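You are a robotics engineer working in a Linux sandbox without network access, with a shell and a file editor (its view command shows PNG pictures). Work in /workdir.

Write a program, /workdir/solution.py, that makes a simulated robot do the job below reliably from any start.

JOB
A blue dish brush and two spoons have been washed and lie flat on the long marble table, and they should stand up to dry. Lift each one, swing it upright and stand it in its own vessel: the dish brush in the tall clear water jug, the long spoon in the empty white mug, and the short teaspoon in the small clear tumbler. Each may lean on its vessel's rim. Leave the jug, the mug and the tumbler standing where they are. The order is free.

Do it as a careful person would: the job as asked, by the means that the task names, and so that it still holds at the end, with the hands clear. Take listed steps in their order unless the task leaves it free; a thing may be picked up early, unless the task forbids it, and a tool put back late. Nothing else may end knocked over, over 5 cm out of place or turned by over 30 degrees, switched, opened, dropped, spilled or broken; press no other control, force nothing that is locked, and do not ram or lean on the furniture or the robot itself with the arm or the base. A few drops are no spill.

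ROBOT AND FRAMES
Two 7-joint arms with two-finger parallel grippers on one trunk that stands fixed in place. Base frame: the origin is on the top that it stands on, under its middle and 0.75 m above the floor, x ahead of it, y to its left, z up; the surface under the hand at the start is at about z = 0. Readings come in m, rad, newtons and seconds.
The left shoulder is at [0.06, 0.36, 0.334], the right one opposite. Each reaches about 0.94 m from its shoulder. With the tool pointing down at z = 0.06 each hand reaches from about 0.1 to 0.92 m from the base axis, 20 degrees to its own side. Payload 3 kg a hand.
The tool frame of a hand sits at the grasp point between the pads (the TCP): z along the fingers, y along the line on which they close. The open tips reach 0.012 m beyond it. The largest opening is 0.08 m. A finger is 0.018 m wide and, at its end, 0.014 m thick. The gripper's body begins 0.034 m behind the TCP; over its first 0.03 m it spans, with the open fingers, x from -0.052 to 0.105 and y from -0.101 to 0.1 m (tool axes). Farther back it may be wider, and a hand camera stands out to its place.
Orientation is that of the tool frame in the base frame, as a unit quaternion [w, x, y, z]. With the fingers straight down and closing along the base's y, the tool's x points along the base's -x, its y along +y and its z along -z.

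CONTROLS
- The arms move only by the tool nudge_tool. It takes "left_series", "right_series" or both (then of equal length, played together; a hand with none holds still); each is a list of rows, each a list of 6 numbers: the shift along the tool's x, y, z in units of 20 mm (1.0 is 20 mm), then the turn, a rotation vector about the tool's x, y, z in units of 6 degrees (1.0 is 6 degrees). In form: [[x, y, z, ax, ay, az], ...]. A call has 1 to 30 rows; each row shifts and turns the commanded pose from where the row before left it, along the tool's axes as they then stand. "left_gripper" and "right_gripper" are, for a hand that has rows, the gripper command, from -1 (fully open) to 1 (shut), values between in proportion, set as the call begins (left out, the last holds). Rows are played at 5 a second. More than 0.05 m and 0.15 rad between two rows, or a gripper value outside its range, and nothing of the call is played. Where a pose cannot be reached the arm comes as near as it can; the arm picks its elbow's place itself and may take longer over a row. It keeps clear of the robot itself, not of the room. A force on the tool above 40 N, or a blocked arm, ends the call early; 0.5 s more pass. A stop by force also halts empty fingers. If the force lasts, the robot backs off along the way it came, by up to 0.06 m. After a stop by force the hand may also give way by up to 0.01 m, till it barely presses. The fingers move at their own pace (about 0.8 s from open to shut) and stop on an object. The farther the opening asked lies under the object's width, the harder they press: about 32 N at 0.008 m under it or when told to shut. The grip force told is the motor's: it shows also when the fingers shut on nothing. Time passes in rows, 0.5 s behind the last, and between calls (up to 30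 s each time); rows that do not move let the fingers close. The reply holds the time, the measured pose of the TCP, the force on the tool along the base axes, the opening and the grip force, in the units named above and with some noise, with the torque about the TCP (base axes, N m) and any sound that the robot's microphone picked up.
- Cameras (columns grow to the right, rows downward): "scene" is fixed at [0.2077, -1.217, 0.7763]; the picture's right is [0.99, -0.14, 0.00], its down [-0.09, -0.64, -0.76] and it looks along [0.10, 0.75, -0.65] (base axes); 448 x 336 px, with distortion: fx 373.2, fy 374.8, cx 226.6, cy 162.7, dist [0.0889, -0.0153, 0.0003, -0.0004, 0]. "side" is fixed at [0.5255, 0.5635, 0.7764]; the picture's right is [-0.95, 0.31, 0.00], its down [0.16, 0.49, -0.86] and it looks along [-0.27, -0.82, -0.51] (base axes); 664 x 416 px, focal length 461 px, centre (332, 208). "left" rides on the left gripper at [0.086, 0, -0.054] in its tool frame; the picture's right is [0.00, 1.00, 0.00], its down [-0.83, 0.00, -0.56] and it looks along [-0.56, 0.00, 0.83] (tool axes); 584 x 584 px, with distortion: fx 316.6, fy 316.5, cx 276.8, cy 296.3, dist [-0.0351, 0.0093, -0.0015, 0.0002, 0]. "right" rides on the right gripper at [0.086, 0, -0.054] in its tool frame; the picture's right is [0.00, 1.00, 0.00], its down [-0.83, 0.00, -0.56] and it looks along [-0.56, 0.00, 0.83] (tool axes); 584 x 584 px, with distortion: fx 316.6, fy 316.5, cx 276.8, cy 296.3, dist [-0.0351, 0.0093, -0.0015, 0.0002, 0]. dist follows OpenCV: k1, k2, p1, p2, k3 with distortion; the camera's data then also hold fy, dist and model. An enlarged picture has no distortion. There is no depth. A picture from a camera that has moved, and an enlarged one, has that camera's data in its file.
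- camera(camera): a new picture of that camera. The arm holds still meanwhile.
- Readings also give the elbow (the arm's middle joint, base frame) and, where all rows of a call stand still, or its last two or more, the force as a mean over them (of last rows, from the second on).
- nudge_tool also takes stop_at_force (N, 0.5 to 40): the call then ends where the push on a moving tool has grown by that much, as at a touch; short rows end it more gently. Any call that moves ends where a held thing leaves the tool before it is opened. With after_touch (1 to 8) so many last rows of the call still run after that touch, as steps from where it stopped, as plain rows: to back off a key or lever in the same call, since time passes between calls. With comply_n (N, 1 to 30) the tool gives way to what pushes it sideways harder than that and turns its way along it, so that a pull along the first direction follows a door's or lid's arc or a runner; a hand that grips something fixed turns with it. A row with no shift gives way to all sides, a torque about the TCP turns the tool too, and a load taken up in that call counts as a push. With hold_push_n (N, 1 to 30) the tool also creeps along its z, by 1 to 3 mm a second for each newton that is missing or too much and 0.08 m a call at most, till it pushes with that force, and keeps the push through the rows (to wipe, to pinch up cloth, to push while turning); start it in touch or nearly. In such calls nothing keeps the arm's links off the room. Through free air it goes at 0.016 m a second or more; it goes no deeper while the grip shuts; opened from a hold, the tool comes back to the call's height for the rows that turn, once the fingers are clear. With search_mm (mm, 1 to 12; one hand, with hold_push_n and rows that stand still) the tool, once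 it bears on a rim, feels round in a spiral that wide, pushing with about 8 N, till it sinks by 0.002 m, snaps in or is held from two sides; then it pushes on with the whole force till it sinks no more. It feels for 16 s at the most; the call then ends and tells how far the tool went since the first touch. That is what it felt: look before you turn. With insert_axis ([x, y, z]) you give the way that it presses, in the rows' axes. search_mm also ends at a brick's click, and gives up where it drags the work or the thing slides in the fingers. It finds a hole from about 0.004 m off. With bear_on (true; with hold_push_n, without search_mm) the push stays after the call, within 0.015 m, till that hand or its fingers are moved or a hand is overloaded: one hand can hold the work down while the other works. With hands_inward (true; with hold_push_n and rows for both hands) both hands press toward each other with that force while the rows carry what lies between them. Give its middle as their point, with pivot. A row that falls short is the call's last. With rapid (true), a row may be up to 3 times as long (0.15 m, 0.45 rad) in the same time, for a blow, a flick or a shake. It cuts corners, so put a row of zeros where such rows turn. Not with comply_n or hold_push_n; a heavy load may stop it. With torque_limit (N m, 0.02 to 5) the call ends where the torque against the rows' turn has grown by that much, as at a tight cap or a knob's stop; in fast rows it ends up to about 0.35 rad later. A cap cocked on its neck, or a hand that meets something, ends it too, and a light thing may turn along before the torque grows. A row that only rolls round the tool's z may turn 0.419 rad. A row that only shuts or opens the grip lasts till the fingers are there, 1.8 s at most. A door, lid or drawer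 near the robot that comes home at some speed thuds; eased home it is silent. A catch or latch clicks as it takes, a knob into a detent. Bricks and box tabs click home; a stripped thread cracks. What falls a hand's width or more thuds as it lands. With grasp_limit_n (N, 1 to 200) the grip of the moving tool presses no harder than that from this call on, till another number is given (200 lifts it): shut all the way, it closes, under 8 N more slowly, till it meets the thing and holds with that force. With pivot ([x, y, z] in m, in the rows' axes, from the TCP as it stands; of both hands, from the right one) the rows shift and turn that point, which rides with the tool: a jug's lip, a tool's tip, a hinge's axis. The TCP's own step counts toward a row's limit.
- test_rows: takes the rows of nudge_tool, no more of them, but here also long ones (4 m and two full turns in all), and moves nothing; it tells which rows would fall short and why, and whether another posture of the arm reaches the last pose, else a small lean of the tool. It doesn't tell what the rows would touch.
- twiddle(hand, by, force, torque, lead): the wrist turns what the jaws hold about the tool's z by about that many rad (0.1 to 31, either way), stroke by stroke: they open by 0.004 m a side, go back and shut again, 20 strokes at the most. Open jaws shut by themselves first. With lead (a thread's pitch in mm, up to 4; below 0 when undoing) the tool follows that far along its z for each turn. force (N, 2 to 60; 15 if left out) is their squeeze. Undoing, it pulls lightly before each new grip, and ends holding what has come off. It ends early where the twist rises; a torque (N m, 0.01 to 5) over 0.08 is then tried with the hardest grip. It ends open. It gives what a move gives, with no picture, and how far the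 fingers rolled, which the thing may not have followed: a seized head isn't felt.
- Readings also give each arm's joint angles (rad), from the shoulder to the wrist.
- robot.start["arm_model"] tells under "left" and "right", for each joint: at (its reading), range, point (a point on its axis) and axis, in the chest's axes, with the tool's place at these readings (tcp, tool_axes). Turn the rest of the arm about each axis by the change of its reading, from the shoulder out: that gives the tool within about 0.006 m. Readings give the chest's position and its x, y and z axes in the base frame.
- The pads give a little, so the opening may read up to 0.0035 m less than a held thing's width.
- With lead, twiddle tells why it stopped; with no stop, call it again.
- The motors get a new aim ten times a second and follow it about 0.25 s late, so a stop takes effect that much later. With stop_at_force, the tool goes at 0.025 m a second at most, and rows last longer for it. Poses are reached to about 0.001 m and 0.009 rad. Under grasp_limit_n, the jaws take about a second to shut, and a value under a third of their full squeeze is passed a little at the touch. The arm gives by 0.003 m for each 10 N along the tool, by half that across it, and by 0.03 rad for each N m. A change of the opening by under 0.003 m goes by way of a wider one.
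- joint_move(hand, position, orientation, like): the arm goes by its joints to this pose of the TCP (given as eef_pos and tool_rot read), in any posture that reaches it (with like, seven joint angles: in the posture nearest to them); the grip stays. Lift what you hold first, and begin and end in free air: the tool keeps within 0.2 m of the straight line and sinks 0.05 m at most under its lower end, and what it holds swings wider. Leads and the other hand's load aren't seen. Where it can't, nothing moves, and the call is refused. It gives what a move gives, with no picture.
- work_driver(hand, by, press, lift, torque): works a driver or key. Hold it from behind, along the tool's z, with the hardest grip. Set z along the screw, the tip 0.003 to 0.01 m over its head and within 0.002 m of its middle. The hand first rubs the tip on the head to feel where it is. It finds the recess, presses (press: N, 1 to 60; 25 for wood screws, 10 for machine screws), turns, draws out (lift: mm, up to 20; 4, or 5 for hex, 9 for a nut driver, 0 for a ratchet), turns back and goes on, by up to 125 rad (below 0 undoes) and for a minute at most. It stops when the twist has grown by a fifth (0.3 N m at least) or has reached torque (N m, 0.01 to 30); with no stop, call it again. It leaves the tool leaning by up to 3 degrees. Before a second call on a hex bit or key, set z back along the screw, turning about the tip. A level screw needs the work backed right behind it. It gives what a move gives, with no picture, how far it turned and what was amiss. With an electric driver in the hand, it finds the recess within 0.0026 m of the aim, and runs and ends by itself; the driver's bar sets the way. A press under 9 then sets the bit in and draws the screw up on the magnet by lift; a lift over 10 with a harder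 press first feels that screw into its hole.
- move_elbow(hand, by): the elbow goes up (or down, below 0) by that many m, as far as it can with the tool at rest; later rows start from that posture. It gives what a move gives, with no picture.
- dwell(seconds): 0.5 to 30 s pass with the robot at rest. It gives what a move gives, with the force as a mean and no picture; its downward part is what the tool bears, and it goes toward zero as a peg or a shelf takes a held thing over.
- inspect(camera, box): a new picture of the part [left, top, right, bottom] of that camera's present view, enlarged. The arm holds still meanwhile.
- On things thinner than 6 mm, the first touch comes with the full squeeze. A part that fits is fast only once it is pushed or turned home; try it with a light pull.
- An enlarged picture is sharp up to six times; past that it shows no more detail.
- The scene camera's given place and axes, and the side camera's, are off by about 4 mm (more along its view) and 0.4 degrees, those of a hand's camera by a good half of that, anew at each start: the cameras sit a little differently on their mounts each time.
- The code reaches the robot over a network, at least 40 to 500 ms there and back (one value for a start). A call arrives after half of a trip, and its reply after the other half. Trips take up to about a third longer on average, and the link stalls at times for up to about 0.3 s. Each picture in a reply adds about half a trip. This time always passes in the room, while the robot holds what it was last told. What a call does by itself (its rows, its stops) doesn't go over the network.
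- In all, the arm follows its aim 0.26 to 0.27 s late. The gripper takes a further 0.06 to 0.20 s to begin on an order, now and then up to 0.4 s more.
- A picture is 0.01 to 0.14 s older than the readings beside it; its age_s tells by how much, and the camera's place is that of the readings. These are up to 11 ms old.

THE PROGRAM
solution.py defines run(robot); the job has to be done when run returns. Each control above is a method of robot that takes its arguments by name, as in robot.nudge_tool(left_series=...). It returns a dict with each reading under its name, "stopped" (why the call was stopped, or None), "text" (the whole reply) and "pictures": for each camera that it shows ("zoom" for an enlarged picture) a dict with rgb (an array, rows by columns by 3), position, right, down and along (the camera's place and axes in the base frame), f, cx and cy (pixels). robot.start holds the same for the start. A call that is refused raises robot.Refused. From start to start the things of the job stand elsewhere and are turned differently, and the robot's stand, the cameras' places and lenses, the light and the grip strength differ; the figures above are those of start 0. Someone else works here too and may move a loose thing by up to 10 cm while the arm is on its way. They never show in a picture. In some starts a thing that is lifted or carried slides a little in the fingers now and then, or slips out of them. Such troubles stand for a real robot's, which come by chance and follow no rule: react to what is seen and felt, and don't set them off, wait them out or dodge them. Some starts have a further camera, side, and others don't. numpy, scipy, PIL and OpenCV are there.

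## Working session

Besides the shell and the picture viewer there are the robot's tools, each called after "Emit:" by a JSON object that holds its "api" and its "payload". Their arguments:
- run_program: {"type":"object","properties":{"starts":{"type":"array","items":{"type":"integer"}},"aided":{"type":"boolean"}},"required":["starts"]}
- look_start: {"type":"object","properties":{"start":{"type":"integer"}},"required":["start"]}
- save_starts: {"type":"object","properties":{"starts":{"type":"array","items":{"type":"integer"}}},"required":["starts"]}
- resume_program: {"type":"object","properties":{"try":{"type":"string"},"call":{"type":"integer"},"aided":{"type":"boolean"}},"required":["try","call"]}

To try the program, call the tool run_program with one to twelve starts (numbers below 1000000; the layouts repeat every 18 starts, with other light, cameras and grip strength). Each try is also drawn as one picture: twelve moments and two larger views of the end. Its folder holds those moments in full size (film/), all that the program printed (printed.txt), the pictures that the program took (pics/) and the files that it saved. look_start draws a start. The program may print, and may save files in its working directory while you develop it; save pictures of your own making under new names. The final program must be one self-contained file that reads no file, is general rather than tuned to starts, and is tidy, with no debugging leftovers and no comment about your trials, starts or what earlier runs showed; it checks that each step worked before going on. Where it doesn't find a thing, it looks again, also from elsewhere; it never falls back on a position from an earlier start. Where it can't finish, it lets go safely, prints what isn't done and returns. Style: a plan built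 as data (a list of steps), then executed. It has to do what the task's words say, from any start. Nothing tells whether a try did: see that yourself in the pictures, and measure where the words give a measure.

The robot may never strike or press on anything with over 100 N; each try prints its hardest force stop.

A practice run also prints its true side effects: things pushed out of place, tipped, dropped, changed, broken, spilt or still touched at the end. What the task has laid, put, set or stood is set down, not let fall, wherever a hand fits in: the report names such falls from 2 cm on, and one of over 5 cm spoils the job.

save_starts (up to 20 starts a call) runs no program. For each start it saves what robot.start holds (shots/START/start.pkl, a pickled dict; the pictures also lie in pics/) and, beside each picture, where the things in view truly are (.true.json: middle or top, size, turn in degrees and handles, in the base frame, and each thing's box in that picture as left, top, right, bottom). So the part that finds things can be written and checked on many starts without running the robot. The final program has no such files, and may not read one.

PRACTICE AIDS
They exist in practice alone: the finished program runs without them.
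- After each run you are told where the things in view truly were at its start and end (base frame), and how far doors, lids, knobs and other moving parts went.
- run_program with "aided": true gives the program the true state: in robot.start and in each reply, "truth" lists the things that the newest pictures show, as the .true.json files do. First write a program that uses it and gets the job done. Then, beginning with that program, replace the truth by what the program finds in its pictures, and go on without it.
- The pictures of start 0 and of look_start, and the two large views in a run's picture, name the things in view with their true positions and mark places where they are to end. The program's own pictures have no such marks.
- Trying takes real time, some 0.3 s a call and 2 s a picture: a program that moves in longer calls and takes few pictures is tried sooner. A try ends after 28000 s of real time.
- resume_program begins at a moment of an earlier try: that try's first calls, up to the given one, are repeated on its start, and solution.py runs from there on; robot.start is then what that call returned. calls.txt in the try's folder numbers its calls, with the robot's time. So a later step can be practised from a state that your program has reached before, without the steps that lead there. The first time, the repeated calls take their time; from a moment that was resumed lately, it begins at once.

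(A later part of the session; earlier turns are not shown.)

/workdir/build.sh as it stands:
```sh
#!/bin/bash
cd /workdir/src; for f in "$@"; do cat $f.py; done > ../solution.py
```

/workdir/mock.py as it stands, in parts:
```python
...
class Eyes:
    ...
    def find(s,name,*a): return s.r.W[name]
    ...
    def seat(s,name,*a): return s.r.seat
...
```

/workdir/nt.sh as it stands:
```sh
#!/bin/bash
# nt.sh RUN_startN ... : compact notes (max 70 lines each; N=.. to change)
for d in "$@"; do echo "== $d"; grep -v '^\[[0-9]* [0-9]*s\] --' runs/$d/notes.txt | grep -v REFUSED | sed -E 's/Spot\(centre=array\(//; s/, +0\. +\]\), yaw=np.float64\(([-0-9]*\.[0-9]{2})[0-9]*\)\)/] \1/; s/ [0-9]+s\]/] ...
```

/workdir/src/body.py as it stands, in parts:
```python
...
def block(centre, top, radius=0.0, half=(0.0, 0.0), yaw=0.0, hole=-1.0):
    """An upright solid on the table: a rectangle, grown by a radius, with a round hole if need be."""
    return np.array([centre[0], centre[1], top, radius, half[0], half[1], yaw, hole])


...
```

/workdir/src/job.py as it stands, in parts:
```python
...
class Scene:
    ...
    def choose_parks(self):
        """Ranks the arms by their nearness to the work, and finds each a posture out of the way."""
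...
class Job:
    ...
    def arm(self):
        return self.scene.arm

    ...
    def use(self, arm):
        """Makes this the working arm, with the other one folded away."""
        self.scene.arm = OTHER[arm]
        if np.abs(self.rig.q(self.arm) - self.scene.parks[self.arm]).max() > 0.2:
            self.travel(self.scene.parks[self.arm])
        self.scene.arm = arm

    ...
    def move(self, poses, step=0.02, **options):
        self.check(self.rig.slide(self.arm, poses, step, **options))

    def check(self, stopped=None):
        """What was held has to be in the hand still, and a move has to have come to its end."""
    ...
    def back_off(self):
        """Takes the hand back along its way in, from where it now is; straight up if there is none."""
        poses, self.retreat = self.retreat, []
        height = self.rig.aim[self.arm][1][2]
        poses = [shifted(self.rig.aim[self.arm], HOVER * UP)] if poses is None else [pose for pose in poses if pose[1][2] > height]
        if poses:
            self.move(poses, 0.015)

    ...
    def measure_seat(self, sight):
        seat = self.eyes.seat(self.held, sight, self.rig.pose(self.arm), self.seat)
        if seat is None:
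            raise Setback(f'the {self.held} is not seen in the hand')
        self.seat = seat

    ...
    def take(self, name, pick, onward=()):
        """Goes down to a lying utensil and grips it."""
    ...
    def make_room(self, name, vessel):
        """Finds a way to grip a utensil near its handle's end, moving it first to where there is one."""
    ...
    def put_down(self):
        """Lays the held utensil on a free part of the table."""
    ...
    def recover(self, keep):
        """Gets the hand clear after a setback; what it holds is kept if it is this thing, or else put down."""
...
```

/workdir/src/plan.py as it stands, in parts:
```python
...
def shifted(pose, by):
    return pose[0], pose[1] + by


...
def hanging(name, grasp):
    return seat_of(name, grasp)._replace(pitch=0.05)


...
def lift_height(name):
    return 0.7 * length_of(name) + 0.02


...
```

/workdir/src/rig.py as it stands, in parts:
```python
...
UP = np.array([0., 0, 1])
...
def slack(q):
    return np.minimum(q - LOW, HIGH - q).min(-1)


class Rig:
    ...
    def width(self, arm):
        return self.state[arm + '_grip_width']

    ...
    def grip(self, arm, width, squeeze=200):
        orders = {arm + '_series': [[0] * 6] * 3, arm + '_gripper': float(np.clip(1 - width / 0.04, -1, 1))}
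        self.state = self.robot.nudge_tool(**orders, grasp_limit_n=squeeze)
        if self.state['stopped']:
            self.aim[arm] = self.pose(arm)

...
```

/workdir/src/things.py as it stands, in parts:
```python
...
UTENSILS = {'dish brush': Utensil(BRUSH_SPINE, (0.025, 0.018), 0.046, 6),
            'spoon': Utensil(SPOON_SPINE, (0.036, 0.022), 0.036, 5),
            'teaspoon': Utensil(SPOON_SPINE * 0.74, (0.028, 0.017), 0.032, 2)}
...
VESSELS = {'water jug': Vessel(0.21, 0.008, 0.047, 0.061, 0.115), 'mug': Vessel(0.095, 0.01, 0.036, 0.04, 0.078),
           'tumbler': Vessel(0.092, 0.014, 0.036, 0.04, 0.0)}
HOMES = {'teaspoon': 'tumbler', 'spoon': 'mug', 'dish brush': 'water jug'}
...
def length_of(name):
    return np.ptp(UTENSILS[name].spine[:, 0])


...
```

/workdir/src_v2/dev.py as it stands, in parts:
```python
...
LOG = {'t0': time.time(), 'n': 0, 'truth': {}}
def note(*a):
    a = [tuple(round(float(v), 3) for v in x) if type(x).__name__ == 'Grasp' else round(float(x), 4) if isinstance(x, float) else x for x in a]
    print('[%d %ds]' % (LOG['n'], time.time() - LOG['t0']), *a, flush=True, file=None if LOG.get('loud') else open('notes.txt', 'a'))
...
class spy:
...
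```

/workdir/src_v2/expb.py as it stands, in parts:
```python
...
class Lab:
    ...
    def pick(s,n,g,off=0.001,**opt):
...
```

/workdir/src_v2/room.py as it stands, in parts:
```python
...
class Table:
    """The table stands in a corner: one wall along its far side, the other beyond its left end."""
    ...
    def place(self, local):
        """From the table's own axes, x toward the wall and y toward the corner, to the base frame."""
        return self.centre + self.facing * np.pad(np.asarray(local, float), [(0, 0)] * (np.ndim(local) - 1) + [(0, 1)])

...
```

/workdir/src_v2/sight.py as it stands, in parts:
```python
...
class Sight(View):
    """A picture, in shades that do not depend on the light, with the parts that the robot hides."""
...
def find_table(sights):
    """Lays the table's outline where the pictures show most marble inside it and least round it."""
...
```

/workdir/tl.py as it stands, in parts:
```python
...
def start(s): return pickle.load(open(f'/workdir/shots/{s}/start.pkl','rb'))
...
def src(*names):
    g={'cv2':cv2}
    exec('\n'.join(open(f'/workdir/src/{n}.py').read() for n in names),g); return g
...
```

```bash
cd /workdir; for s in 19 20 26 28 29 31 32 33; do echo $s $(stat -c %y runs/026_start$s/notes.txt | cut -c12-19) $(tail -1 runs/026_start$s/notes.txt | cut -c1-20) $(ls runs/026_start$s/s*.png | wc -l); done; N=40 ./nt.sh 026_start31 | grep -v "seat\|place\|floor"; python3 rl.py 026_start33 111 115 spoon | cut -c1-200;  python3 rl.py 026_start28 122 126 teaspoon | cut -c1-200; python3 rl.py 026_start19 256 259 spoon | cut -c1-200
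```

```text
19 01:45:12 [794 2665s] SETBACK 131
20 01:22:10 [756 1280s] SETBACK 22
26 01:19:39 [451 1150s] SETBACK 90
28 01:37:12 [703 2204s] SETBACK 111
29 01:14:10 [284 822s] -- releas 44
31 01:12:56 [284 748s] -- releas 57
32 01:10:57 [249 607s] -- releas 47
33 01:11:34 [257 646s] -- releas 44
== 026_start31
[24] boxes 5
[24] lift right teaspoon (0.0, 0.028, 0.785, 1.0, 0.0) 3.2356
[40] width 0.0073 0.0002
[77] shift left spoon (0.52, 0.106, 0.0, 1.0, 0.0) skim [ 0.209, -0.06 ] -1.62 10.935
[95] width 0.0054 0.0004
[101] lift right spoon (0.0, 0.036, 0.785, 1.0, 0.0) 1.5892
[123] width 0.0102 0.0002
[124] STOP nudge_tool in row 11 the held thing left the tool
[124] !! the spoon slipped out of the fingers
[134] lift right spoon (0.0, 0.036, 0.785, 1.0, 0.0) 1.3562
[145] width 0.0105 0.0003
[146] STOP nudge_tool in row 9 the held thing left the tool
[146] !! the spoon slipped out of the fingers
[155] shift right brush (2.045, 0.05, 0.785, 1.0, 0.0) skim [ 0.216, -0.426] 1.41 10.3969
[170] width 0.0242 0.0005
[175] lift right brush (0.0, 0.025, 0.785, 1.0, 0.0) 1.8273
[187] width 0.0238 0.0002
[209] lift right spoon (0.0, 0.036, 0.785, 1.0, 0.0) 2.4705
[223] width 0.0103 0.0003
[224] STOP nudge_tool in row 11 the held thing left the tool
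[224] !! the spoon slipped out of the fingers
[231] lift right spoon (0.0, 0.036, 0.785, 1.0, 0.0) 1.5573
[243] width 0.01 0.0004
[244] STOP nudge_tool in row 11 the held thing left the tool
[244] !! the spoon slipped out of the fingers
[251] lift right spoon (0.0, 0.036, 0.785, 1.0, 0.0) 1.4988
[263] width 0.0104 0.0003
111 nudge_ l rows 3 g 1.0 f None t 179.2 p [ 0.249 -0.292  0.013] w 0.0064 ff 41.9 F [0.2, 0.3, -0.6] q 
       spoon [0.245, -0.29, 0.009] yaw 159.0 tilt 0 {'foot_top_z': [0.0, 0.018]}
112 nudge_ l rows 25 g None f None t 184.8 p [ 0.147 -0.148  0.019] w 0.0064 ff 41.9 F [-1.2, 0.5, -1.2] q 
       spoon [0.144, -0.152, 0.014] yaw -126.0 tilt 1 {'foot_top_z': [0.004, 0.024]}
113 nudge_ l rows 3 g None f 3 t 186.1 p [ 0.147 -0.149  0.014] w 0.0064 ff 42.1 F [0.1, -0.6, -0.6] q 
       spoon [0.145, -0.152, 0.009] yaw -126.0 tilt 1 {'foot_top_z': [0.0, 0.019]}
114 nudge_ l rows 3 g 0.10000000000000009 f None t 187.1 p [ 0.147 -0.149  0.014] w 0.0265 ff 0.3 F [-0.2, 0.7, 3.2] q  STOP stopped in row 1 (left hand): the force on the tool passed its limit a
       spoon [0.145, -0.152, 0.009] yaw -127.0 tilt 0 {'foot_top_z': [0.0, 0.018]}
115 nudge_ l rows 4 g None f None t 188.5 p [ 0.148 -0.15   0.074] w 0.0265 ff 0.1 F [-0.6, 1.1, 0.2] q 
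       spoon [0.145, -0.152, 0.009] yaw -127.0 tilt 0 {'foot_top_z': [0.0, 0.018]}
122 nudge_ l rows 4 g None f 3 t 272.4 p [-0.118  0.096  0.015] w 0.032 ff 0.1 F [0.3, 0.3, -0.8] q 
       teaspoon [-0.112, 0.09, 0.007] yaw 136.0 tilt 0 {'foot_top_z': [0.0, 0.014]}
123 nudge_ l rows 5 g None f 3 t 274.2 p [-0.118  0.096  0.013] w 0.032 ff 0.0 F [0.3, -0.8, -0.3] q  STOP stopped in row 5 (left hand): the force on the tool passed its limit a
       teaspoon [-0.112, 0.09, 0.007] yaw 136.0 tilt 0 {'foot_top_z': [0.0, 0.014]}
124 camera l 
       teaspoon [-0.112, 0.09, 0.007] yaw 136.0 tilt 0 {'foot_top_z': [0.0, 0.014]}
125 nudge_ l rows 3 g 1.0 f None t 277.0 p [-0.118  0.096  0.013] w 0.0048 ff 27.8 F [0.4, -0.5, 0.7] q 
       teaspoon [-0.112, 0.09, 0.007] yaw 136.0 tilt 0 {'foot_top_z': [0.0, 0.014]}
126 nudge_ l rows 8 g None f None t 279.6 p [-0.118  0.096  0.062] w 0.0001 ff 21.7 F [0.3, 0.4, 0.0] q 
       teaspoon [-0.097, 0.077, 0.007] yaw 134.0 tilt 18 {'foot_top_z': [-0.004, 0.019]}
256 nudge_ r rows 9 g None f 4 t 511.4 p [ 0.344 -0.577  0.034] w 0.0364 ff 0.1 F [0.0, 0.2, 0.8] q 
       spoon [0.352, -0.635, 0.009] yaw -82.0 tilt 14 {'foot_top_z': [-0.005, 0.023]}
257 nudge_ r rows 4 g None f 3 t 513.1 p [ 0.344 -0.577  0.018] w 0.0364 ff 0.1 F [-0.8, -0.6, -1.0] q 
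       spoon [0.352, -0.635, 0.009] yaw -82.0 tilt 14 {'foot_top_z': [-0.005, 0.023]}
258 nudge_ r rows 5 g None f 3 t 514.8 p [ 0.344 -0.577  0.015] w 0.0364 ff 0.0 F [0.3, 1.2, 0.2] q  STOP stopped in row 4 (right hand): the force on the tool passed its limit 
       spoon [0.352, -0.635, 0.009] yaw -82.0 tilt 14 {'foot_top_z': [-0.005, 0.023]}
259 camera r 
       spoon [0.352, -0.635, 0.009] yaw -82.0 tilt 14 {'foot_top_z': [-0.005, 0.023]}
```

```bash
cd /workdir
cat > src/exp13.py <<'EOF'
class Exp(Job):
    def look(self): return None
    def search(self, name):
        self.scene.spots[name] = self.eyes.find(name); self.doubted.discard(name)
    def survey(self):
        scene = self.scene
        sights = [Sight(p, c, self.rig.state) for c, p in self.rig.state['pictures'].items()]
        scene.table = Table(TABLES[START])
        scene.clutter = [block(scene.table.place([0.18, 0]), 0.24, 0, Table.HALF - [0.18, 0])]
        scene.choose_parks(); self.use(scene.arms[0])
        scene.clutter = [block(scene.table.place([0.12, -0.02]), 0.095, 0, (0.116, 0.066), np.radians(-93)), block(scene.table.place([0.295, 0.05]), 0.095, 0, (0.116, 0.066), np.radians(-88)), block(scene.table.place([0.16, 0.5]), 0.27, 0, (0.22, 0.22))]
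        for name in [*UTENSILS, *VESSELS]: scene.spots[name] = self.eyes.find(name)
    def trial(self, name, pinch, share):
        self.make_room(name, HOMES[name])
        tilt = LOG['truth'][name]['tilt']
        self.take(name, self.pick)
        grasp, (*start, _, top) = self.pick.grasp, self.retreat
        rise = share * (length_of(name) - grasp.back) * np.cos(grasp.tilt)
        self.seat = hanging(name, grasp)
        note('TRY', name, pinch, share, 'lying tilt', tilt, grasp)
        self.move([*start, shifted(top, (rise - lift_height(name)) * UP)], 0.01, grasp_limit_n=pinch)
        self.measure_seat(None)
        self.rig.grip(self.arm, 0); self.check(); self.back_off(); self.measure_seat(None)
        note('HELD', name, pinch, share, self.rig.width(self.arm), np.degrees(self.seat.pitch))
        self.put_down()
def run(robot):
    global START, TABLES
    job = Exp(spy(robot))
    sights = [Sight(p, c, job.rig.state) for c, p in job.rig.state['pictures'].items()]
    START, TABLES = 0, {0: find_table(sights).centre}
    job.survey()
    todo = [(n, p, s) for _ in range(2) for n, ps in (('spoon', ((9, .9), (13, .9), (200, .9), (5, .65), (9, .9))), ('dish brush', ((9, .9), (13, .9), (200, .9))), ('teaspoon', ((8.1, .9), (200, .9), (3, .65)))) for p, s in ps]
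    for name, pinch, share in todo:
        if time.time() - LOG['t0'] > 1100: break
        try: job.trial(name, pinch, share)
        except Setback as e:
            note('SETBACK', e)
            try: job.recover(None)
            except Setback as e: note('SETBACK2', e)
EOF
./build.sh kin cam body rig things plan room sight dev eyes_truth job exp13; python3 - <<'EOF'
from tl import *
for s in (8,13,10,1,14): print(s,[t['name'] for t in start(s).get('truth',[])][:3])
EOF
grep -n "def truth" -A12 tl.py | head -40
```

```text
8 []
13 []
10 []
1 []
14 []
2:def truth(s):
3-    T={}
4-    for f in sorted(glob.glob(f'/workdir/shots/{s}/pics/*.true.json')):
5-        for t in json.load(open(f))['things']:
6-            k=t['name']
7-            if k in T and np.linalg.norm(np.array(T[k]['centre'])-t['centre'])>0.01: k=k+'2'
8-            T.setdefault(k,t)
9-    return T
10-def start(s): return pickle.load(open(f'/workdir/shots/{s}/start.pkl','rb'))
11-import cv2,os
12-np.set_printoptions(precision=3,suppress=True,linewidth=200)
13-def loadpic(f):
14-    f=f.replace('.png',''); d=json.load(open(f+'.json')); d['rgb']=cv2.imread(f+'.png')[...,::-1].copy(); return d
```

Emit:
{"api": "run_program", "payload": {"starts": [26,31,28,32,19], "aided": true}}

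```text
start 26: the program ran to its end; ended at 589 s after 281 calls; force stops 2, the hardest at 40 N; side effects: none; picture: runs/027_start26/film.png
truly, at the start (base frame, m): dish brush middle [0.268, -0.431, 0.02], turned -127.0 degrees; water jug middle [0.596, -0.489, 0.105], turned -163.0 degrees; spoon middle [0.223, 0.139, 0.009], turned 38.0 degrees; mug middle [0.623, -0.108, 0.048], turned -178.0 degrees; teaspoon middle [0.083, -0.155, 0.007], turned 178.0 degrees; tumbler middle [0.278, -0.196, 0.046], turned -80.0 degrees; bamboo lid middle [0.41, 0.1, 0.085], turned -93.0 degrees; tissue middle [0.407, 0.1, 0.068]; bamboo lid middle [0.585, 0.17, 0.085], turned -88.0 degrees; tissue box middle [0.41, 0.1, 0.041], turned -93.0 degrees
truly, at the end (base frame, m): dish brush middle [0.331, -0.348, 0.02], turned -153.0 degrees; water jug middle [0.596, -0.489, 0.105], turned -163.0 degrees; spoon middle [0.185, 0.081, 0.009], turned 99.0 degrees; mug middle [0.623, -0.108, 0.048], turned -178.0 degrees; teaspoon middle [0.044, -0.087, 0.007], turned 178.0 degrees; tumbler middle [0.278, -0.196, 0.046], turned -80.0 degrees; bamboo lid middle [0.41, 0.1, 0.085], turned -93.0 degrees; tissue middle [0.407, 0.1, 0.068]; tissue box middle [0.41, 0.1, 0.041], turned -93.0 degrees; microfibre cloth middle [0.293, 0.345, 0.007]; bamboo lid middle [0.585, 0.17, 0.085], turned -88.0 degrees; tissue box middle [0.585, 0.17, 0.041], turned -88.0 degrees

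start 31: the program ran to its end; ended at 618 s after 293 calls; force stops 1, the hardest at 40 N; side effects: spoon on the floor; picture: runs/027_start31/film.png
truly, at the start (base frame, m): dish brush middle [0.163, -0.588, 0.02], turned 56.0 degrees; water jug middle [0.404, -0.509, 0.105], turned -134.0 degrees; spoon middle [0.109, -0.198, 0.009], turned 82.0 degrees; mug middle [0.547, -0.203, 0.048], turned 92.0 degrees; teaspoon middle [-0.014, -0.106, 0.007], turned 21.0 degrees; tumbler middle [0.387, -0.314, 0.046], turned 105.0 degrees; bamboo lid middle [0.41, 0.0, 0.085], turned -93.0 degrees
truly, at the end (base frame, m): dish brush middle [0.214, -0.424, 0.02], turned 82.0 degrees; water jug middle [0.404, -0.509, 0.105], turned -134.0 degrees; spoon middle [0.198, -0.04, 0.009], turned -94.0 degrees; mug middle [0.547, -0.203, 0.048], turned 92.0 degrees; teaspoon middle [-0.14, -0.624, -0.743], turned -7.0 degrees; tumbler middle [0.387, -0.314, 0.046], turned 105.0 degrees; bamboo lid middle [0.41, 0.0, 0.085], turned -93.0 degrees; tissue middle [0.407, 0.0, 0.068]; tissue box middle [0.41, 0.0, 0.041], turned -93.0 degrees; microfibre cloth middle [0.293, 0.245, 0.007]; bamboo lid middle [0.585, 0.07, 0.085], turned -88.0 degrees; tissue box middle [0.585, 0.07, 0.041], turned -88.0 degrees

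start 28: the program ran to its end; ended at 609 s after 246 calls; force stops 1, the hardest at 40 N; side effects: none; picture: runs/027_start28/film.png
truly, at the start (base frame, m): dish brush middle [-0.019, -0.167, 0.02], turned -4.0 degrees; water jug middle [0.325, -0.279, 0.105], turned 178.0 degrees; spoon middle [0.009, 0.201, 0.009], turned 76.0 degrees; mug middle [0.522, -0.223, 0.048], turned 12.0 degrees; teaspoon middle [-0.112, 0.09, 0.007], turned 136.0 degrees; tumbler middle [0.289, -0.103, 0.046], turned -105.0 degrees; bamboo lid middle [0.31, 0.2, 0.085], turned -93.0 degrees
truly, at the end (base frame, m): dish brush middle [0.049, -0.165, 0.02], turned -4.0 degrees; water jug middle [0.325, -0.279, 0.105], turned 178.0 degrees; spoon middle [-0.007, 0.727, 0.01], turned -81.0 degrees; mug middle [0.522, -0.223, 0.048], turned 12.0 degrees; teaspoon middle [-0.087, 0.141, 0.007], turned 10.0 degrees; tumbler middle [0.289, -0.103, 0.046], turned -105.0 degrees; bamboo lid middle [0.31, 0.2, 0.085], turned -93.0 degrees; tissue middle [0.307, 0.2, 0.068]; tissue box middle [0.31, 0.2, 0.041], turned -93.0 degrees; microfibre cloth middle [0.193, 0.445, 0.007]

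start 32: the program ran to its end; ended at 578 s after 278 calls; force stops 0; side effects: none; picture: runs/027_start32/film.png
truly, at the start (base frame, m): dish brush middle [0.33, -0.377, 0.02], turned 68.0 degrees; water jug middle [0.563, -0.44, 0.105], turned -140.0 degrees; spoon middle [0.108, -0.139, 0.009], turned -11.0 degrees; mug middle [0.573, -0.225, 0.048], turned 136.0 degrees; teaspoon middle [0.14, 0.058, 0.007], turned -26.0 degrees; tumbler middle [0.365, -0.181, 0.046], turned -52.0 degrees; bamboo lid middle [0.41, 0.1, 0.085], turned -93.0 degrees; tissue middle [0.407, 0.1, 0.068]; bamboo lid middle [0.585, 0.17, 0.085], turned -88.0 degrees; tissue box middle [0.41, 0.1, 0.041], turned -93.0 degrees
truly, at the end (base frame, m): dish brush middle [0.275, -0.308, 0.02], turned 93.0 degrees; water jug middle [0.563, -0.44, 0.105], turned -140.0 degrees; spoon middle [0.169, -0.075, 0.009], turned -114.0 degrees; mug middle [0.573, -0.225, 0.048], turned 136.0 degrees; teaspoon middle [0.176, 0.12, 0.007], turned -127.0 degrees; tumbler middle [0.365, -0.181, 0.046], turned -52.0 degrees; bamboo lid middle [0.41, 0.1, 0.085], turned -93.0 degrees; tissue middle [0.407, 0.1, 0.068]; tissue box middle [0.41, 0.1, 0.041], turned -93.0 degrees; microfibre cloth middle [0.293, 0.345, 0.007]; bamboo lid middle [0.585, 0.17, 0.085], turned -88.0 degrees

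start 19: the program ran to its end; ended at 356 s after 156 calls; force stops 0; side effects: none; picture: runs/027_start19/film.png
truly, at the start (base frame, m): dish brush middle [0.141, -0.559, 0.02], turned -116.0 degrees; water jug middle [0.588, -0.756, 0.105], turned -164.0 degrees; spoon middle [0.085, -0.131, 0.009], turned 163.0 degrees; mug middle [0.611, -0.503, 0.048], turned -41.0 degrees; teaspoon middle [0.054, -0.277, 0.007], turned -176.0 degrees; tumbler middle [0.431, -0.384, 0.046], turned 12.0 degrees
truly, at the end (base frame, m): dish brush middle [0.172, -0.584, 0.02], turned -140.0 degrees; water jug middle [0.588, -0.756, 0.105], turned -164.0 degrees; spoon middle [0.145, -0.115, 0.009], turned -147.0 degrees; mug middle [0.611, -0.503, 0.048], turned -41.0 degrees; teaspoon middle [0.054, -0.277, 0.007], turned -176.0 degrees; tumbler middle [0.431, -0.384, 0.046], turned 12.0 degrees; bamboo lid middle [0.41, -0.2, 0.085], turned -93.0 degrees; tissue middle [0.407, -0.2, 0.068]; tissue box middle [0.41, -0.2, 0.041], turned -93.0 degrees
```

```bash
cd /workdir; for s in 26 31 28 32 19; do echo == $s; grep -E "TRY|HELD|SETBACK|STOP" runs/027_start$s/notes.txt | sed -E 's/ [0-9]+s\]/]/; s/stopped (in row [0-9]+ )?\((left|right) hand\): /\1/; s/; the commanded.*//; s/dish brush/brush/; s/the force on the tool passed.*/40N/; s/lying tilt/t/; s/\(.*//' | awk '{printf "%s%s", ($2=="TRY"?"\n":" | "), substr($0,1,60)}'; echo; done
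```

```text
== 26
 | [8] SETBACK the spoon is not where it was | [25] STOP nudge_tool in row 1 40N
[41] TRY spoon 13 0.9 t 17  | [42] STOP nudge_tool in row 6 the held thing left the tool | [42] SETBACK the spoon slipped out of the fingers
[52] TRY spoon 200 0.9 t 17  | [55] HELD spoon 200 0.9 0.0112 43.473
[69] TRY spoon 5 0.65 t 17  | [70] STOP nudge_tool in row 8 the held thing left the tool | [70] SETBACK the spoon slipped out of the fingers
[80] TRY spoon 9 0.9 t 17  | [81] STOP nudge_tool in row 8 the held thing left the tool | [81] SETBACK the spoon slipped out of the fingers
[109] TRY brush 9 0.9 t 0  | [112] HELD brush 9 0.9 0.0239 -0.8907
[125] TRY brush 13 0.9 t 0  | [128] HELD brush 13 0.9 0.0239 0.1167
[141] TRY brush 200 0.9 t 0  | [144] HELD brush 200 0.9 0.0239 44.2986
[180] TRY teaspoon 8.1 0.9 t 0  | [183] HELD teaspoon 8.1 0.9 0.0072 44.479
[195] TRY teaspoon 200 0.9 t 5  | [198] HELD teaspoon 200 0.9 0.0073 44.843
[210] TRY teaspoon 3 0.65 t 0  | [213] HELD teaspoon 3 0.65 0.0072 13.2865
[229] TRY spoon 9 0.9 t 14  | [230] STOP nudge_tool in row 6 the held thing left the tool | [230] SETBACK the spoon slipped out of the fingers | [239] STOP nudge_tool in row 4 40N
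[240] TRY spoon 13 0.9 t 0  | [243] HELD spoon 13 0.9 0.0103 3.2514
[257] TRY spoon 200 0.9 t 4  | [260] HELD spoon 200 0.9 0.0105 43.7304
[273] TRY spoon 5 0.65 t 4  | [276] HELD spoon 5 0.65 0.0108 13.0291
== 31

[41] TRY spoon 9 0.9 t 0  | [44] HELD spoon 9 0.9 0.0105 4.7923 | [53] SETBACK the spoon is not where it was | [64] SETBACK the right hand did not get through: it found no
[105] TRY spoon 5 0.65 t 4  | [106] STOP nudge_tool in row 9 the held thing left the tool | [106] SETBACK the spoon slipped out of the fingers
[116] TRY spoon 9 0.9 t 4  | [119] HELD spoon 9 0.9 0.0103 4.8423 | [138] SETBACK the fingers came down on something beside the  | [152] SETBACK the fingers came down on something beside the 
[178] TRY brush 200 0.9 t 0  | [181] HELD brush 200 0.9 0.0239 41.4222 | [199] STOP nudge_tool in row 5 40N
[200] TRY teaspoon 8.1 0.9 t 0  | [203] HELD teaspoon 8.1 0.9 0.0071 44.3279 | [204] STOP joint_move the held thing left the tool | [204] SETBACK the teaspoon slipped out of the fingers | [217] SETBACK the fingers shut beside the teaspoon | [237] SETBACK the fingers shut beside the teaspoon
[256] TRY spoon 9 0.9 t 4  | [257] STOP nudge_tool in row 11 the held thing left the tool | [257] SETBACK the spoon slipped out of the fingers
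[267] TRY spoon 13 0.9 t 0  | [270] HELD spoon 13 0.9 0.0101 13.1116
[283] TRY spoon 200 0.9 t 0  | [286] HELD spoon 200 0.9 0.0101 44.0646
== 28
 | [2] SETBACK the spoon is better left till there is more room | [19] SETBACK there is no clear way for the left arm | [28] SETBACK2 the spoon slipped out of the fingers
[57] TRY spoon 200 0.9 t 17  | [60] STOP nudge_tool in row 5 the held thing left the tool | [60] SETBACK the spoon slipped out of the fingers
[82] TRY spoon 5 0.65 t 177  | [85] STOP nudge_tool in row 7 the held thing left the tool | [85] SETBACK the spoon slipped out of the fingers
[109] TRY spoon 9 0.9 t 177  | [110] STOP nudge_tool in row 11 the held thing left the tool | [110] SETBACK the spoon slipped out of the fingers
[144] TRY brush 9 0.9 t 0  | [147] HELD brush 9 0.9 0.0238 -0.1811
[160] TRY brush 13 0.9 t 0  | [161] STOP nudge_tool in row 15 the held thing left the tool | [161] SETBACK the brush slipped out of the fingers
[171] TRY brush 200 0.9 t 4  | [174] HELD brush 200 0.9 0.0239 44.924 | [179] SETBACK the teaspoon is better left till there is more | [199] STOP nudge_tool in row 5 40N
[241] TRY teaspoon 200 0.9 t 0  | [244] SETBACK the teaspoon slipped out of the fingers
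== 32
 | [8] SETBACK the spoon is not where it was | [30] SETBACK the spoon is not where it was
[47] TRY spoon 200 0.9 t 0  | [50] HELD spoon 200 0.9 0.0101 44.052
[63] TRY spoon 5 0.65 t 0  | [66] STOP nudge_tool in row 7 the held thing left the tool | [66] SETBACK the spoon slipped out of the fingers
[75] TRY spoon 9 0.9 t 0  | [78] HELD spoon 9 0.9 0.0104 3.0777
[97] TRY brush 9 0.9 t 0  | [100] HELD brush 9 0.9 0.0239 0.5983
[113] TRY brush 13 0.9 t 0  | [116] HELD brush 13 0.9 0.0236 0.5718
[129] TRY brush 200 0.9 t 0  | [132] HELD brush 200 0.9 0.0235 39.3019
[168] TRY teaspoon 8.1 0.9 t 0  | [171] HELD teaspoon 8.1 0.9 0.0072 45.2973
[183] TRY teaspoon 200 0.9 t 0  | [186] HELD teaspoon 200 0.9 0.007 46.7535
[198] TRY teaspoon 3 0.65 t 0  | [201] HELD teaspoon 3 0.65 0.007 14.8339
[215] TRY spoon 9 0.9 t 4  | [216] STOP nudge_tool in row 10 the held thing left the tool | [216] SETBACK the spoon slipped out of the fingers
[226] TRY spoon 13 0.9 t 4  | [229] HELD spoon 13 0.9 0.0101 7.5117
[242] TRY spoon 200 0.9 t 4  | [245] HELD spoon 200 0.9 0.0103 43.5751
[258] TRY spoon 5 0.65 t 4  | [261] SETBACK the spoon slipped out of the fingers
[270] TRY spoon 9 0.9 t 4  | [273] HELD spoon 9 0.9 0.0101 -0.2077
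== 19

[39] TRY spoon 9 0.9 t 0  | [42] HELD spoon 9 0.9 0.0105 0.6647
[55] TRY spoon 13 0.9 t 2  | [58] HELD spoon 13 0.9 0.0105 0.0774
[71] TRY spoon 200 0.9 t 4  | [74] HELD spoon 200 0.9 0.0105 39.56
[87] TRY spoon 5 0.65 t 4  | [90] HELD spoon 5 0.65 0.0105 13.5283
[103] TRY spoon 9 0.9 t 4  | [106] HELD spoon 9 0.9 0.0103 -0.0814
[152] TRY brush 9 0.9 t 0  | [153] STOP nudge_tool in row 15 the held thing left the tool | [153] SETBACK the brush slipped out of the fingers
```

```bash
cd /workdir; cat > an30.py <<'EOF'
from tl import *
import sys
exec(src('kin','cam','body','rig'))
for d,a,b in (('026_start20',114,126),('026_start33',186,193),('026_start19',430,437),('026_start28',62,67),('026_start28',246,252)):
    print(d)
    for l in open(f'runs/{d}/log.jsonl'):
        e=json.loads(l)
        if not a<=e['n']<=b or e['call']=='test_rows' or e['call']=='camera': continue
        kw=e['kw']; arm=kw.get('hand') or ('left' if 'left_series' in kw else 'right')
        if 'refused' in e: print(e['n'],'REF ',np.round(kw['like'],2),'slack %.2f'%slack(np.array(kw['like'])),np.round(kw['position'],3)); continue
        q=np.array(e['reply'][arm+'_joint angles'])
        print(e['n'],e['call'][:5],np.round(q,2),'' if 'like' not in kw else 'like '+str(np.round(kw['like'],2)),arm[0])
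EOF
python3 an30.py; sed -n 10,30p tl.py
```

```text
def start(s): return pickle.load(open(f'/workdir/shots/{s}/start.pkl','rb'))
import cv2,os
np.set_printoptions(precision=3,suppress=True,linewidth=200)
def loadpic(f):
    f=f.replace('.png',''); d=json.load(open(f+'.json')); d['rgb']=cv2.imread(f+'.png')[...,::-1].copy(); return d
def src(*names):
    g={'cv2':cv2}
    exec('\n'.join(open(f'/workdir/src/{n}.py').read() for n in names),g); return g
def grid(ims,cols,w=None):
    w=w or ims[0].shape[1]
    ims=[cv2.resize(i,(w,i.shape[0]*w//i.shape[1]),interpolation=cv2.INTER_AREA if i.shape[1]>w else cv2.INTER_CUBIC) for i in ims]
    ims=[cv2.cvtColor(i,cv2.COLOR_GRAY2RGB) if i.ndim==2 else i for i in ims]
    h=max(i.shape[0] for i in ims); ims=[np.pad(i,((0,h-i.shape[0]),(0,0),(0,0))) for i in ims]
    while len(ims)%cols: ims.append(ims[0]*0)
    return np.vstack([np.hstack(ims[i:i+cols]) for i in range(0,len(ims),cols)])
def show(im,f='/tmp/a.png'): cv2.imwrite(f,np.ascontiguousarray(im[...,::-1]))Traceback (most recent call last):
  File "/workdir/an30.py", line 3, in <module>
    exec(src('kin','cam','body','rig'))
    ~~~~^^^^^^^^^^^^^^^^^^^^^^^^^^^^^^^
TypeError: exec() arg 1 must be a string, bytes or code object
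```

```bash
cd /workdir; sed -i "s/^exec(src('kin','cam','body','rig'))/globals().update(src('kin','cam','body','rig'))/" an30.py; python3 an30.py
```

```text
026_start20
114 joint [ 0.57 -0.64  0.3   2.88  0.19  1.27  0.22] like [ 0.57 -0.64  0.3   2.87  0.19  1.27  0.22] l
115 joint [ 0.19 -0.4   0.13  2.88  0.13  1.21  0.34] like [ 0.18 -0.4   0.14  2.88  0.14  1.21  0.34] l
116 joint [-0.21 -0.17 -0.03  2.87  0.08  1.15  0.46] like [-0.21 -0.17 -0.02  2.88  0.08  1.15  0.46] l
117 joint [-0.35 -0.17 -0.14  2.88 -0.16  1.13  0.4 ] like [-0.33 -0.17 -0.17  2.88 -0.16  1.13  0.41] l
118 joint [-0.5  -0.16 -0.25  2.88 -0.4   1.1   0.35] like [-0.45 -0.17 -0.31  2.88 -0.41  1.1   0.36] l
119 joint [-0.54 -0.34 -0.72  2.87 -0.68  1.16  0.24] like [-0.52 -0.34 -0.73  2.87 -0.68  1.17  0.25] l
120 joint [-0.63 -0.48 -1.11  2.87 -0.94  1.21  0.11] like [-0.6  -0.51 -1.15  2.87 -0.95  1.24  0.13] l
120 REF  [-0.67 -0.68 -1.57  2.86 -1.23  1.31  0.01] slack 0.18 [-0.108  0.547  0.09 ]
122 nudge [-0.75 -0.33 -1.44  2.89 -1.02  1.   -0.12]  l
122 REF  [-0.67 -0.68 -1.57  2.86 -1.23  1.31  0.01] slack 0.18 [-0.108  0.547  0.09 ]
124 nudge [-0.75 -0.33 -1.44  2.89 -1.02  1.   -0.12]  l
124 REF  [-0.67 -0.68 -1.57  2.86 -1.23  1.31  0.01] slack 0.18 [-0.108  0.547  0.09 ]
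126 nudge [-0.75 -0.33 -1.44  2.89 -1.02  1.   -0.12]  l
126 REF  [-0.67 -0.68 -1.57  2.86 -1.23  1.31  0.01] slack 0.18 [-0.108  0.547  0.09 ]
026_start33
186 nudge [-0.89 -0.77 -0.24  2.65 -0.04  1.55  0.  ]  r
187 joint [-0.53 -0.76 -0.6   2.7  -0.45  1.48 -0.09] like [-0.53 -0.76 -0.61  2.7  -0.45  1.49 -0.08] r
188 joint [-0.18 -0.75 -0.97  2.76 -0.85  1.41 -0.18] like [-0.16 -0.76 -0.98  2.76 -0.86  1.42 -0.17] r
189 joint [ 0.22 -0.81 -1.36  2.81 -1.3   1.4  -0.24] like [ 0.2  -0.76 -1.35  2.81 -1.28  1.36 -0.26] r
189 REF  [ 0.56 -0.76 -1.71  2.86 -1.69  1.29 -0.34] slack 0.17 [ 0.179 -0.637  0.067]
191 nudge [ 0.06  0.13 -1.07  2.88 -1.28  0.48 -0.42]  r
191 REF  [ 0.31 -0.32 -1.39  2.87 -1.48  0.89 -0.38] slack 0.16 [ 0.182 -0.659  0.104]
193 nudge [-0.01 -0.12 -1.04  2.88 -1.38  0.7  -0.4 ]  r
193 REF  [ 0.27 -0.44 -1.38  2.87 -1.53  0.99 -0.37] slack 0.17 [ 0.181 -0.667  0.114]
026_start19
430 joint [-0.69  0.76  1.83  2.46 -0.72  1.61 -0.52] like [-0.69  0.76  1.83  2.46 -0.73  1.61 -0.52] r
431 joint [-0.65  0.73  1.72  2.56 -0.84  1.4  -0.97] like [-0.65  0.74  1.71  2.56 -0.84  1.4  -0.96] r
432 joint [-0.61  0.72  1.6   2.66 -0.96  1.19 -1.4 ] like [-0.61  0.71  1.6   2.66 -0.96  1.19 -1.4 ] r
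433 joint [-0.56  0.69  1.48  2.76 -1.07  0.98 -1.86] like [-0.57  0.69  1.49  2.76 -1.08  0.98 -1.85] r
433 REF  [-0.52  0.67  1.37  2.86 -1.2   0.77 -2.29] slack 0.17 [ 0.158 -0.098  0.063]
435 nudge [-0.37  0.25  1.36  2.93 -0.7   0.42 -2.61]  r
435 REF  [-0.47  0.37  1.4   2.89 -0.86  0.52 -2.51] slack 0.15 [ 0.167 -0.09   0.07 ]
437 nudge [-0.43  0.27  1.41  2.91 -0.69  0.45 -2.63]  r
437 REF  [-0.52  0.5   1.38  2.87 -0.97  0.63 -2.42] slack 0.17 [ 0.169 -0.096  0.068]
026_start28
62 joint [ 1.25 -1.23  1.39  2.86  0.51  1.4  -1.34] like [ 1.23 -1.31  1.43  2.85  0.56  1.45 -1.4 ] r
63 joint [ 1.25 -1.23  1.39  2.86  0.51  1.4  -1.34] like [ 1.23 -1.31  1.43  2.85  0.56  1.45 -1.4 ] r
64 joint [ 1.25 -1.23  1.39  2.86  0.51  1.4  -1.34] like [ 1.23 -1.31  1.43  2.85  0.56  1.45 -1.4 ] r
65 joint [ 1.25 -1.23  1.39  2.86  0.51  1.4  -1.34] like [ 1.23 -1.31  1.43  2.85  0.56  1.45 -1.4 ] r
66 joint [ 1.25 -1.23  1.39  2.86  0.51  1.4  -1.34] like [ 1.23 -1.31  1.43  2.85  0.56  1.45 -1.4 ] r
67 joint [ 1.25 -1.23  1.39  2.86  0.51  1.4  -1.34] like [ 1.23 -1.31  1.43  2.85  0.56  1.45 -1.4 ] r
026_start28
246 joint [-2.44 -1.19 -1.3   2.74 -1.19  1.92 -0.01] like [-2.43 -1.26 -1.3   2.75 -1.22  1.98  0.01] r
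247 joint [-2.44 -1.21 -1.74  2.75 -1.38  1.71  0.35] like [-2.46 -1.3  -1.74  2.74 -1.41  1.8   0.36] r
248 joint [-2.44 -1.21 -1.74  2.75 -1.38  1.71  0.35] like [-2.46 -1.3  -1.74  2.74 -1.41  1.8   0.36] r
249 joint [-2.44 -1.21 -1.74  2.75 -1.38  1.71  0.35] like [-2.46 -1.3  -1.74  2.74 -1.41  1.8   0.36] r
250 joint [-2.44 -1.21 -1.74  2.75 -1.38  1.71  0.35] like [-2.46 -1.3  -1.74  2.74 -1.41  1.8   0.36] r
251 joint [-2.44 -1.21 -1.74  2.75 -1.38  1.71  0.35] like [-2.46 -1.3  -1.74  2.74 -1.41  1.8   0.36] r
252 joint [-2.44 -1.21 -1.74  2.75 -1.38  1.71  0.35] like [-2.46 -1.3  -1.74  2.74 -1.41  1.8   0.36] r
```

```bash
cd /workdir; python3 rl.py 026_start19 205 210 "dish brush" | cut -c1-190; python3 rl.py 026_start33 171 176 "dish brush" | cut -c1-190; python3 rl.py 026_start19 598 602 "dish brush" | cut -c1-190; python3 rl.py 027_start31 202 205 teaspoon | cut -c1-190
```

```text
205 nudge_ r rows 7 g None f 3 t 414.1 p [ 0.215 -0.197  0.025] w 0.0465 ff 0.0 F [-0.1, 0.2, 0.0] q 
       dish brush [0.229, -0.192, 0.02] yaw -159.0 tilt 0 {'foot_top_z': [0.0, 0.039]}
206 nudge_ r rows 3 g None f 3 t 415.7 p [ 0.215 -0.197  0.021] w 0.0465 ff 0.0 F [0.2, 0.1, 0.3] q 
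       dish brush [0.229, -0.192, 0.02] yaw -159.0 tilt 0 {'foot_top_z': [0.0, 0.039]}
207 camera r 
       dish brush [0.229, -0.192, 0.02] yaw -159.0 tilt 0 {'foot_top_z': [0.0, 0.039]}
208 nudge_ r rows 3 g 1.0 f None t 418.4 p [ 0.215 -0.197  0.021] w 0.0171 ff 25.6 F [0.6, 0.7, 0.0] q 
       dish brush [0.229, -0.193, 0.02] yaw -159.0 tilt 2 {'foot_top_z': [-0.001, 0.04]}
209 nudge_ r rows 7 g None f None t 420.7 p [ 0.215 -0.198  0.071] w 0.0 ff 14.2 F [-0.6, -0.2, 0.0] q 
       dish brush [0.237, -0.185, 0.02] yaw -155.0 tilt 0 {'foot_top_z': [0.0, 0.039]}
210 nudge_ r rows 3 g 0.4 f None t 422.6 p [ 0.215 -0.198  0.071] w 0.0238 ff 0.0 F [0.3, -0.3, 0.1] q 
       dish brush [0.237, -0.185, 0.02] yaw -155.0 tilt 0 {'foot_top_z': [0.0, 0.039]}
171 nudge_ r rows 3 g None f 3 t 276.8 p [ 0.065 -0.544  0.017] w 0.0459 ff 0.0 F [0.1, -0.7, -0.4] q 
       dish brush [0.06, -0.546, 0.02] yaw -157.0 tilt 0 {'foot_top_z': [0.0, 0.039]}
172 camera r 
       dish brush [0.06, -0.546, 0.02] yaw -157.0 tilt 0 {'foot_top_z': [0.0, 0.039]}
173 nudge_ r rows 3 g 1.0 f None t 278.8 p [ 0.065 -0.544  0.017] w 0.0199 ff 41.4 F [0.1, 0.4, -0.1] q 
       dish brush [0.061, -0.545, 0.021] yaw -144.0 tilt 14 {'foot_top_z': [-0.006, 0.048]}
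174 nudge_ r rows 7 g None f None t 280.9 p [ 0.065 -0.544  0.067] w 0.0199 ff 42.1 F [0.2, -0.2, -0.3] q 
       dish brush [0.061, -0.546, 0.072] yaw -144.0 tilt 14 {'foot_top_z': [0.045, 0.099]}
175 joint_ r t 283.8 p [ 0.132 -0.596  0.096] w 0.0 ff 32.4 F [-0.2, 0.2, 0.4] q 
       dish brush [0.172, -0.634, 0.017] yaw -145.0 tilt 111 {'foot_top_z': [-0.023, 0.058]}
176 nudge_ r rows 3 g 0.4 f None t 285.5 p [ 0.132 -0.596  0.096] w 0.024 ff 0.1 F [0.6, 0.3, -0.2] q 
       dish brush [0.175, -0.64, 0.017] yaw -143.0 tilt 96 {'foot_top_z': [-0.016, 0.051]}
598 nudge_ l rows 3 g None f 3 t 1210.6 p [ 0.176 -0.078  0.021] w 0.0457 ff 0.0 F [-0.4, 0.1, -0.6] q 
       dish brush [0.174, -0.064, 0.016] yaw -81.0 tilt 104 {'foot_top_z': [-0.021, 0.053]}
599 camera l 
       dish brush [0.174, -0.064, 0.016] yaw -81.0 tilt 104 {'foot_top_z': [-0.021, 0.053]}
600 nudge_ l rows 3 g 1.0 f None t 1213.4 p [ 0.176 -0.078  0.021] w 0.0125 ff 24.9 F [0.1, -0.4, -0.7] q 
       dish brush [0.169, -0.064, 0.016] yaw -94.0 tilt 100 {'foot_top_z': [-0.02, 0.052]}
601 nudge_ l rows 7 g None f None t 1215.8 p [ 0.176 -0.079  0.07 ] w 0.0125 ff 25.1 F [-0.4, 0.5, -0.9] q 
       dish brush [0.169, -0.064, 0.065] yaw -94.0 tilt 100 {'foot_top_z': [0.029, 0.101]}
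602 joint_ l t 1221.4 p [ 0.179 -0.152  0.14 ] w 0.0124 ff 24.6 F [-0.5, 0.1, -0.9] q 
       dish brush [0.165, -0.14, 0.131] yaw -70.0 tilt 104 {'foot_top_z': [0.073, 0.19]}
202 nudge_ r rows 3 g 1.0 f None t 431.3 p [-0.1   -0.138  0.085] w 0.0071 ff 35.8 F [0.5, 0.4, 0.2] q 
       teaspoon [-0.061, -0.123, 0.077] yaw 20.0 tilt 1 {'foot_top_z': [0.069, 0.085]}
203 nudge_ r rows 4 g None f None t 432.7 p [-0.102 -0.139  0.133] w 0.0071 ff 35.9 F [0.1, -0.2, -0.9] q 
       teaspoon [-0.062, -0.124, 0.124] yaw 20.0 tilt 1 {'foot_top_z': [0.116, 0.132]}
204 joint_ r t 442.7 p [-0.164 -0.442  0.049] w 0.0 ff 27.6 F [-0.4, 0.6, -1.4] q  STOP stopped (right hand): the held thing left the tool; the commanded pose heard=thud, thud
       teaspoon [-0.137, -0.625, -0.736] yaw -6.0 tilt 5 {'foot_top_z': [-0.745, -0.726]}
205 nudge_ r rows 3 g 0.4 f None t 444.3 p [-0.165 -0.441  0.048] w 0.0238 ff 0.0 F [-0.4, 0.8, 0.7] q 
       teaspoon [-0.14, -0.624, -0.743] yaw -7.0 tilt 13 {'foot_top_z': [-0.753, -0.732]}
```

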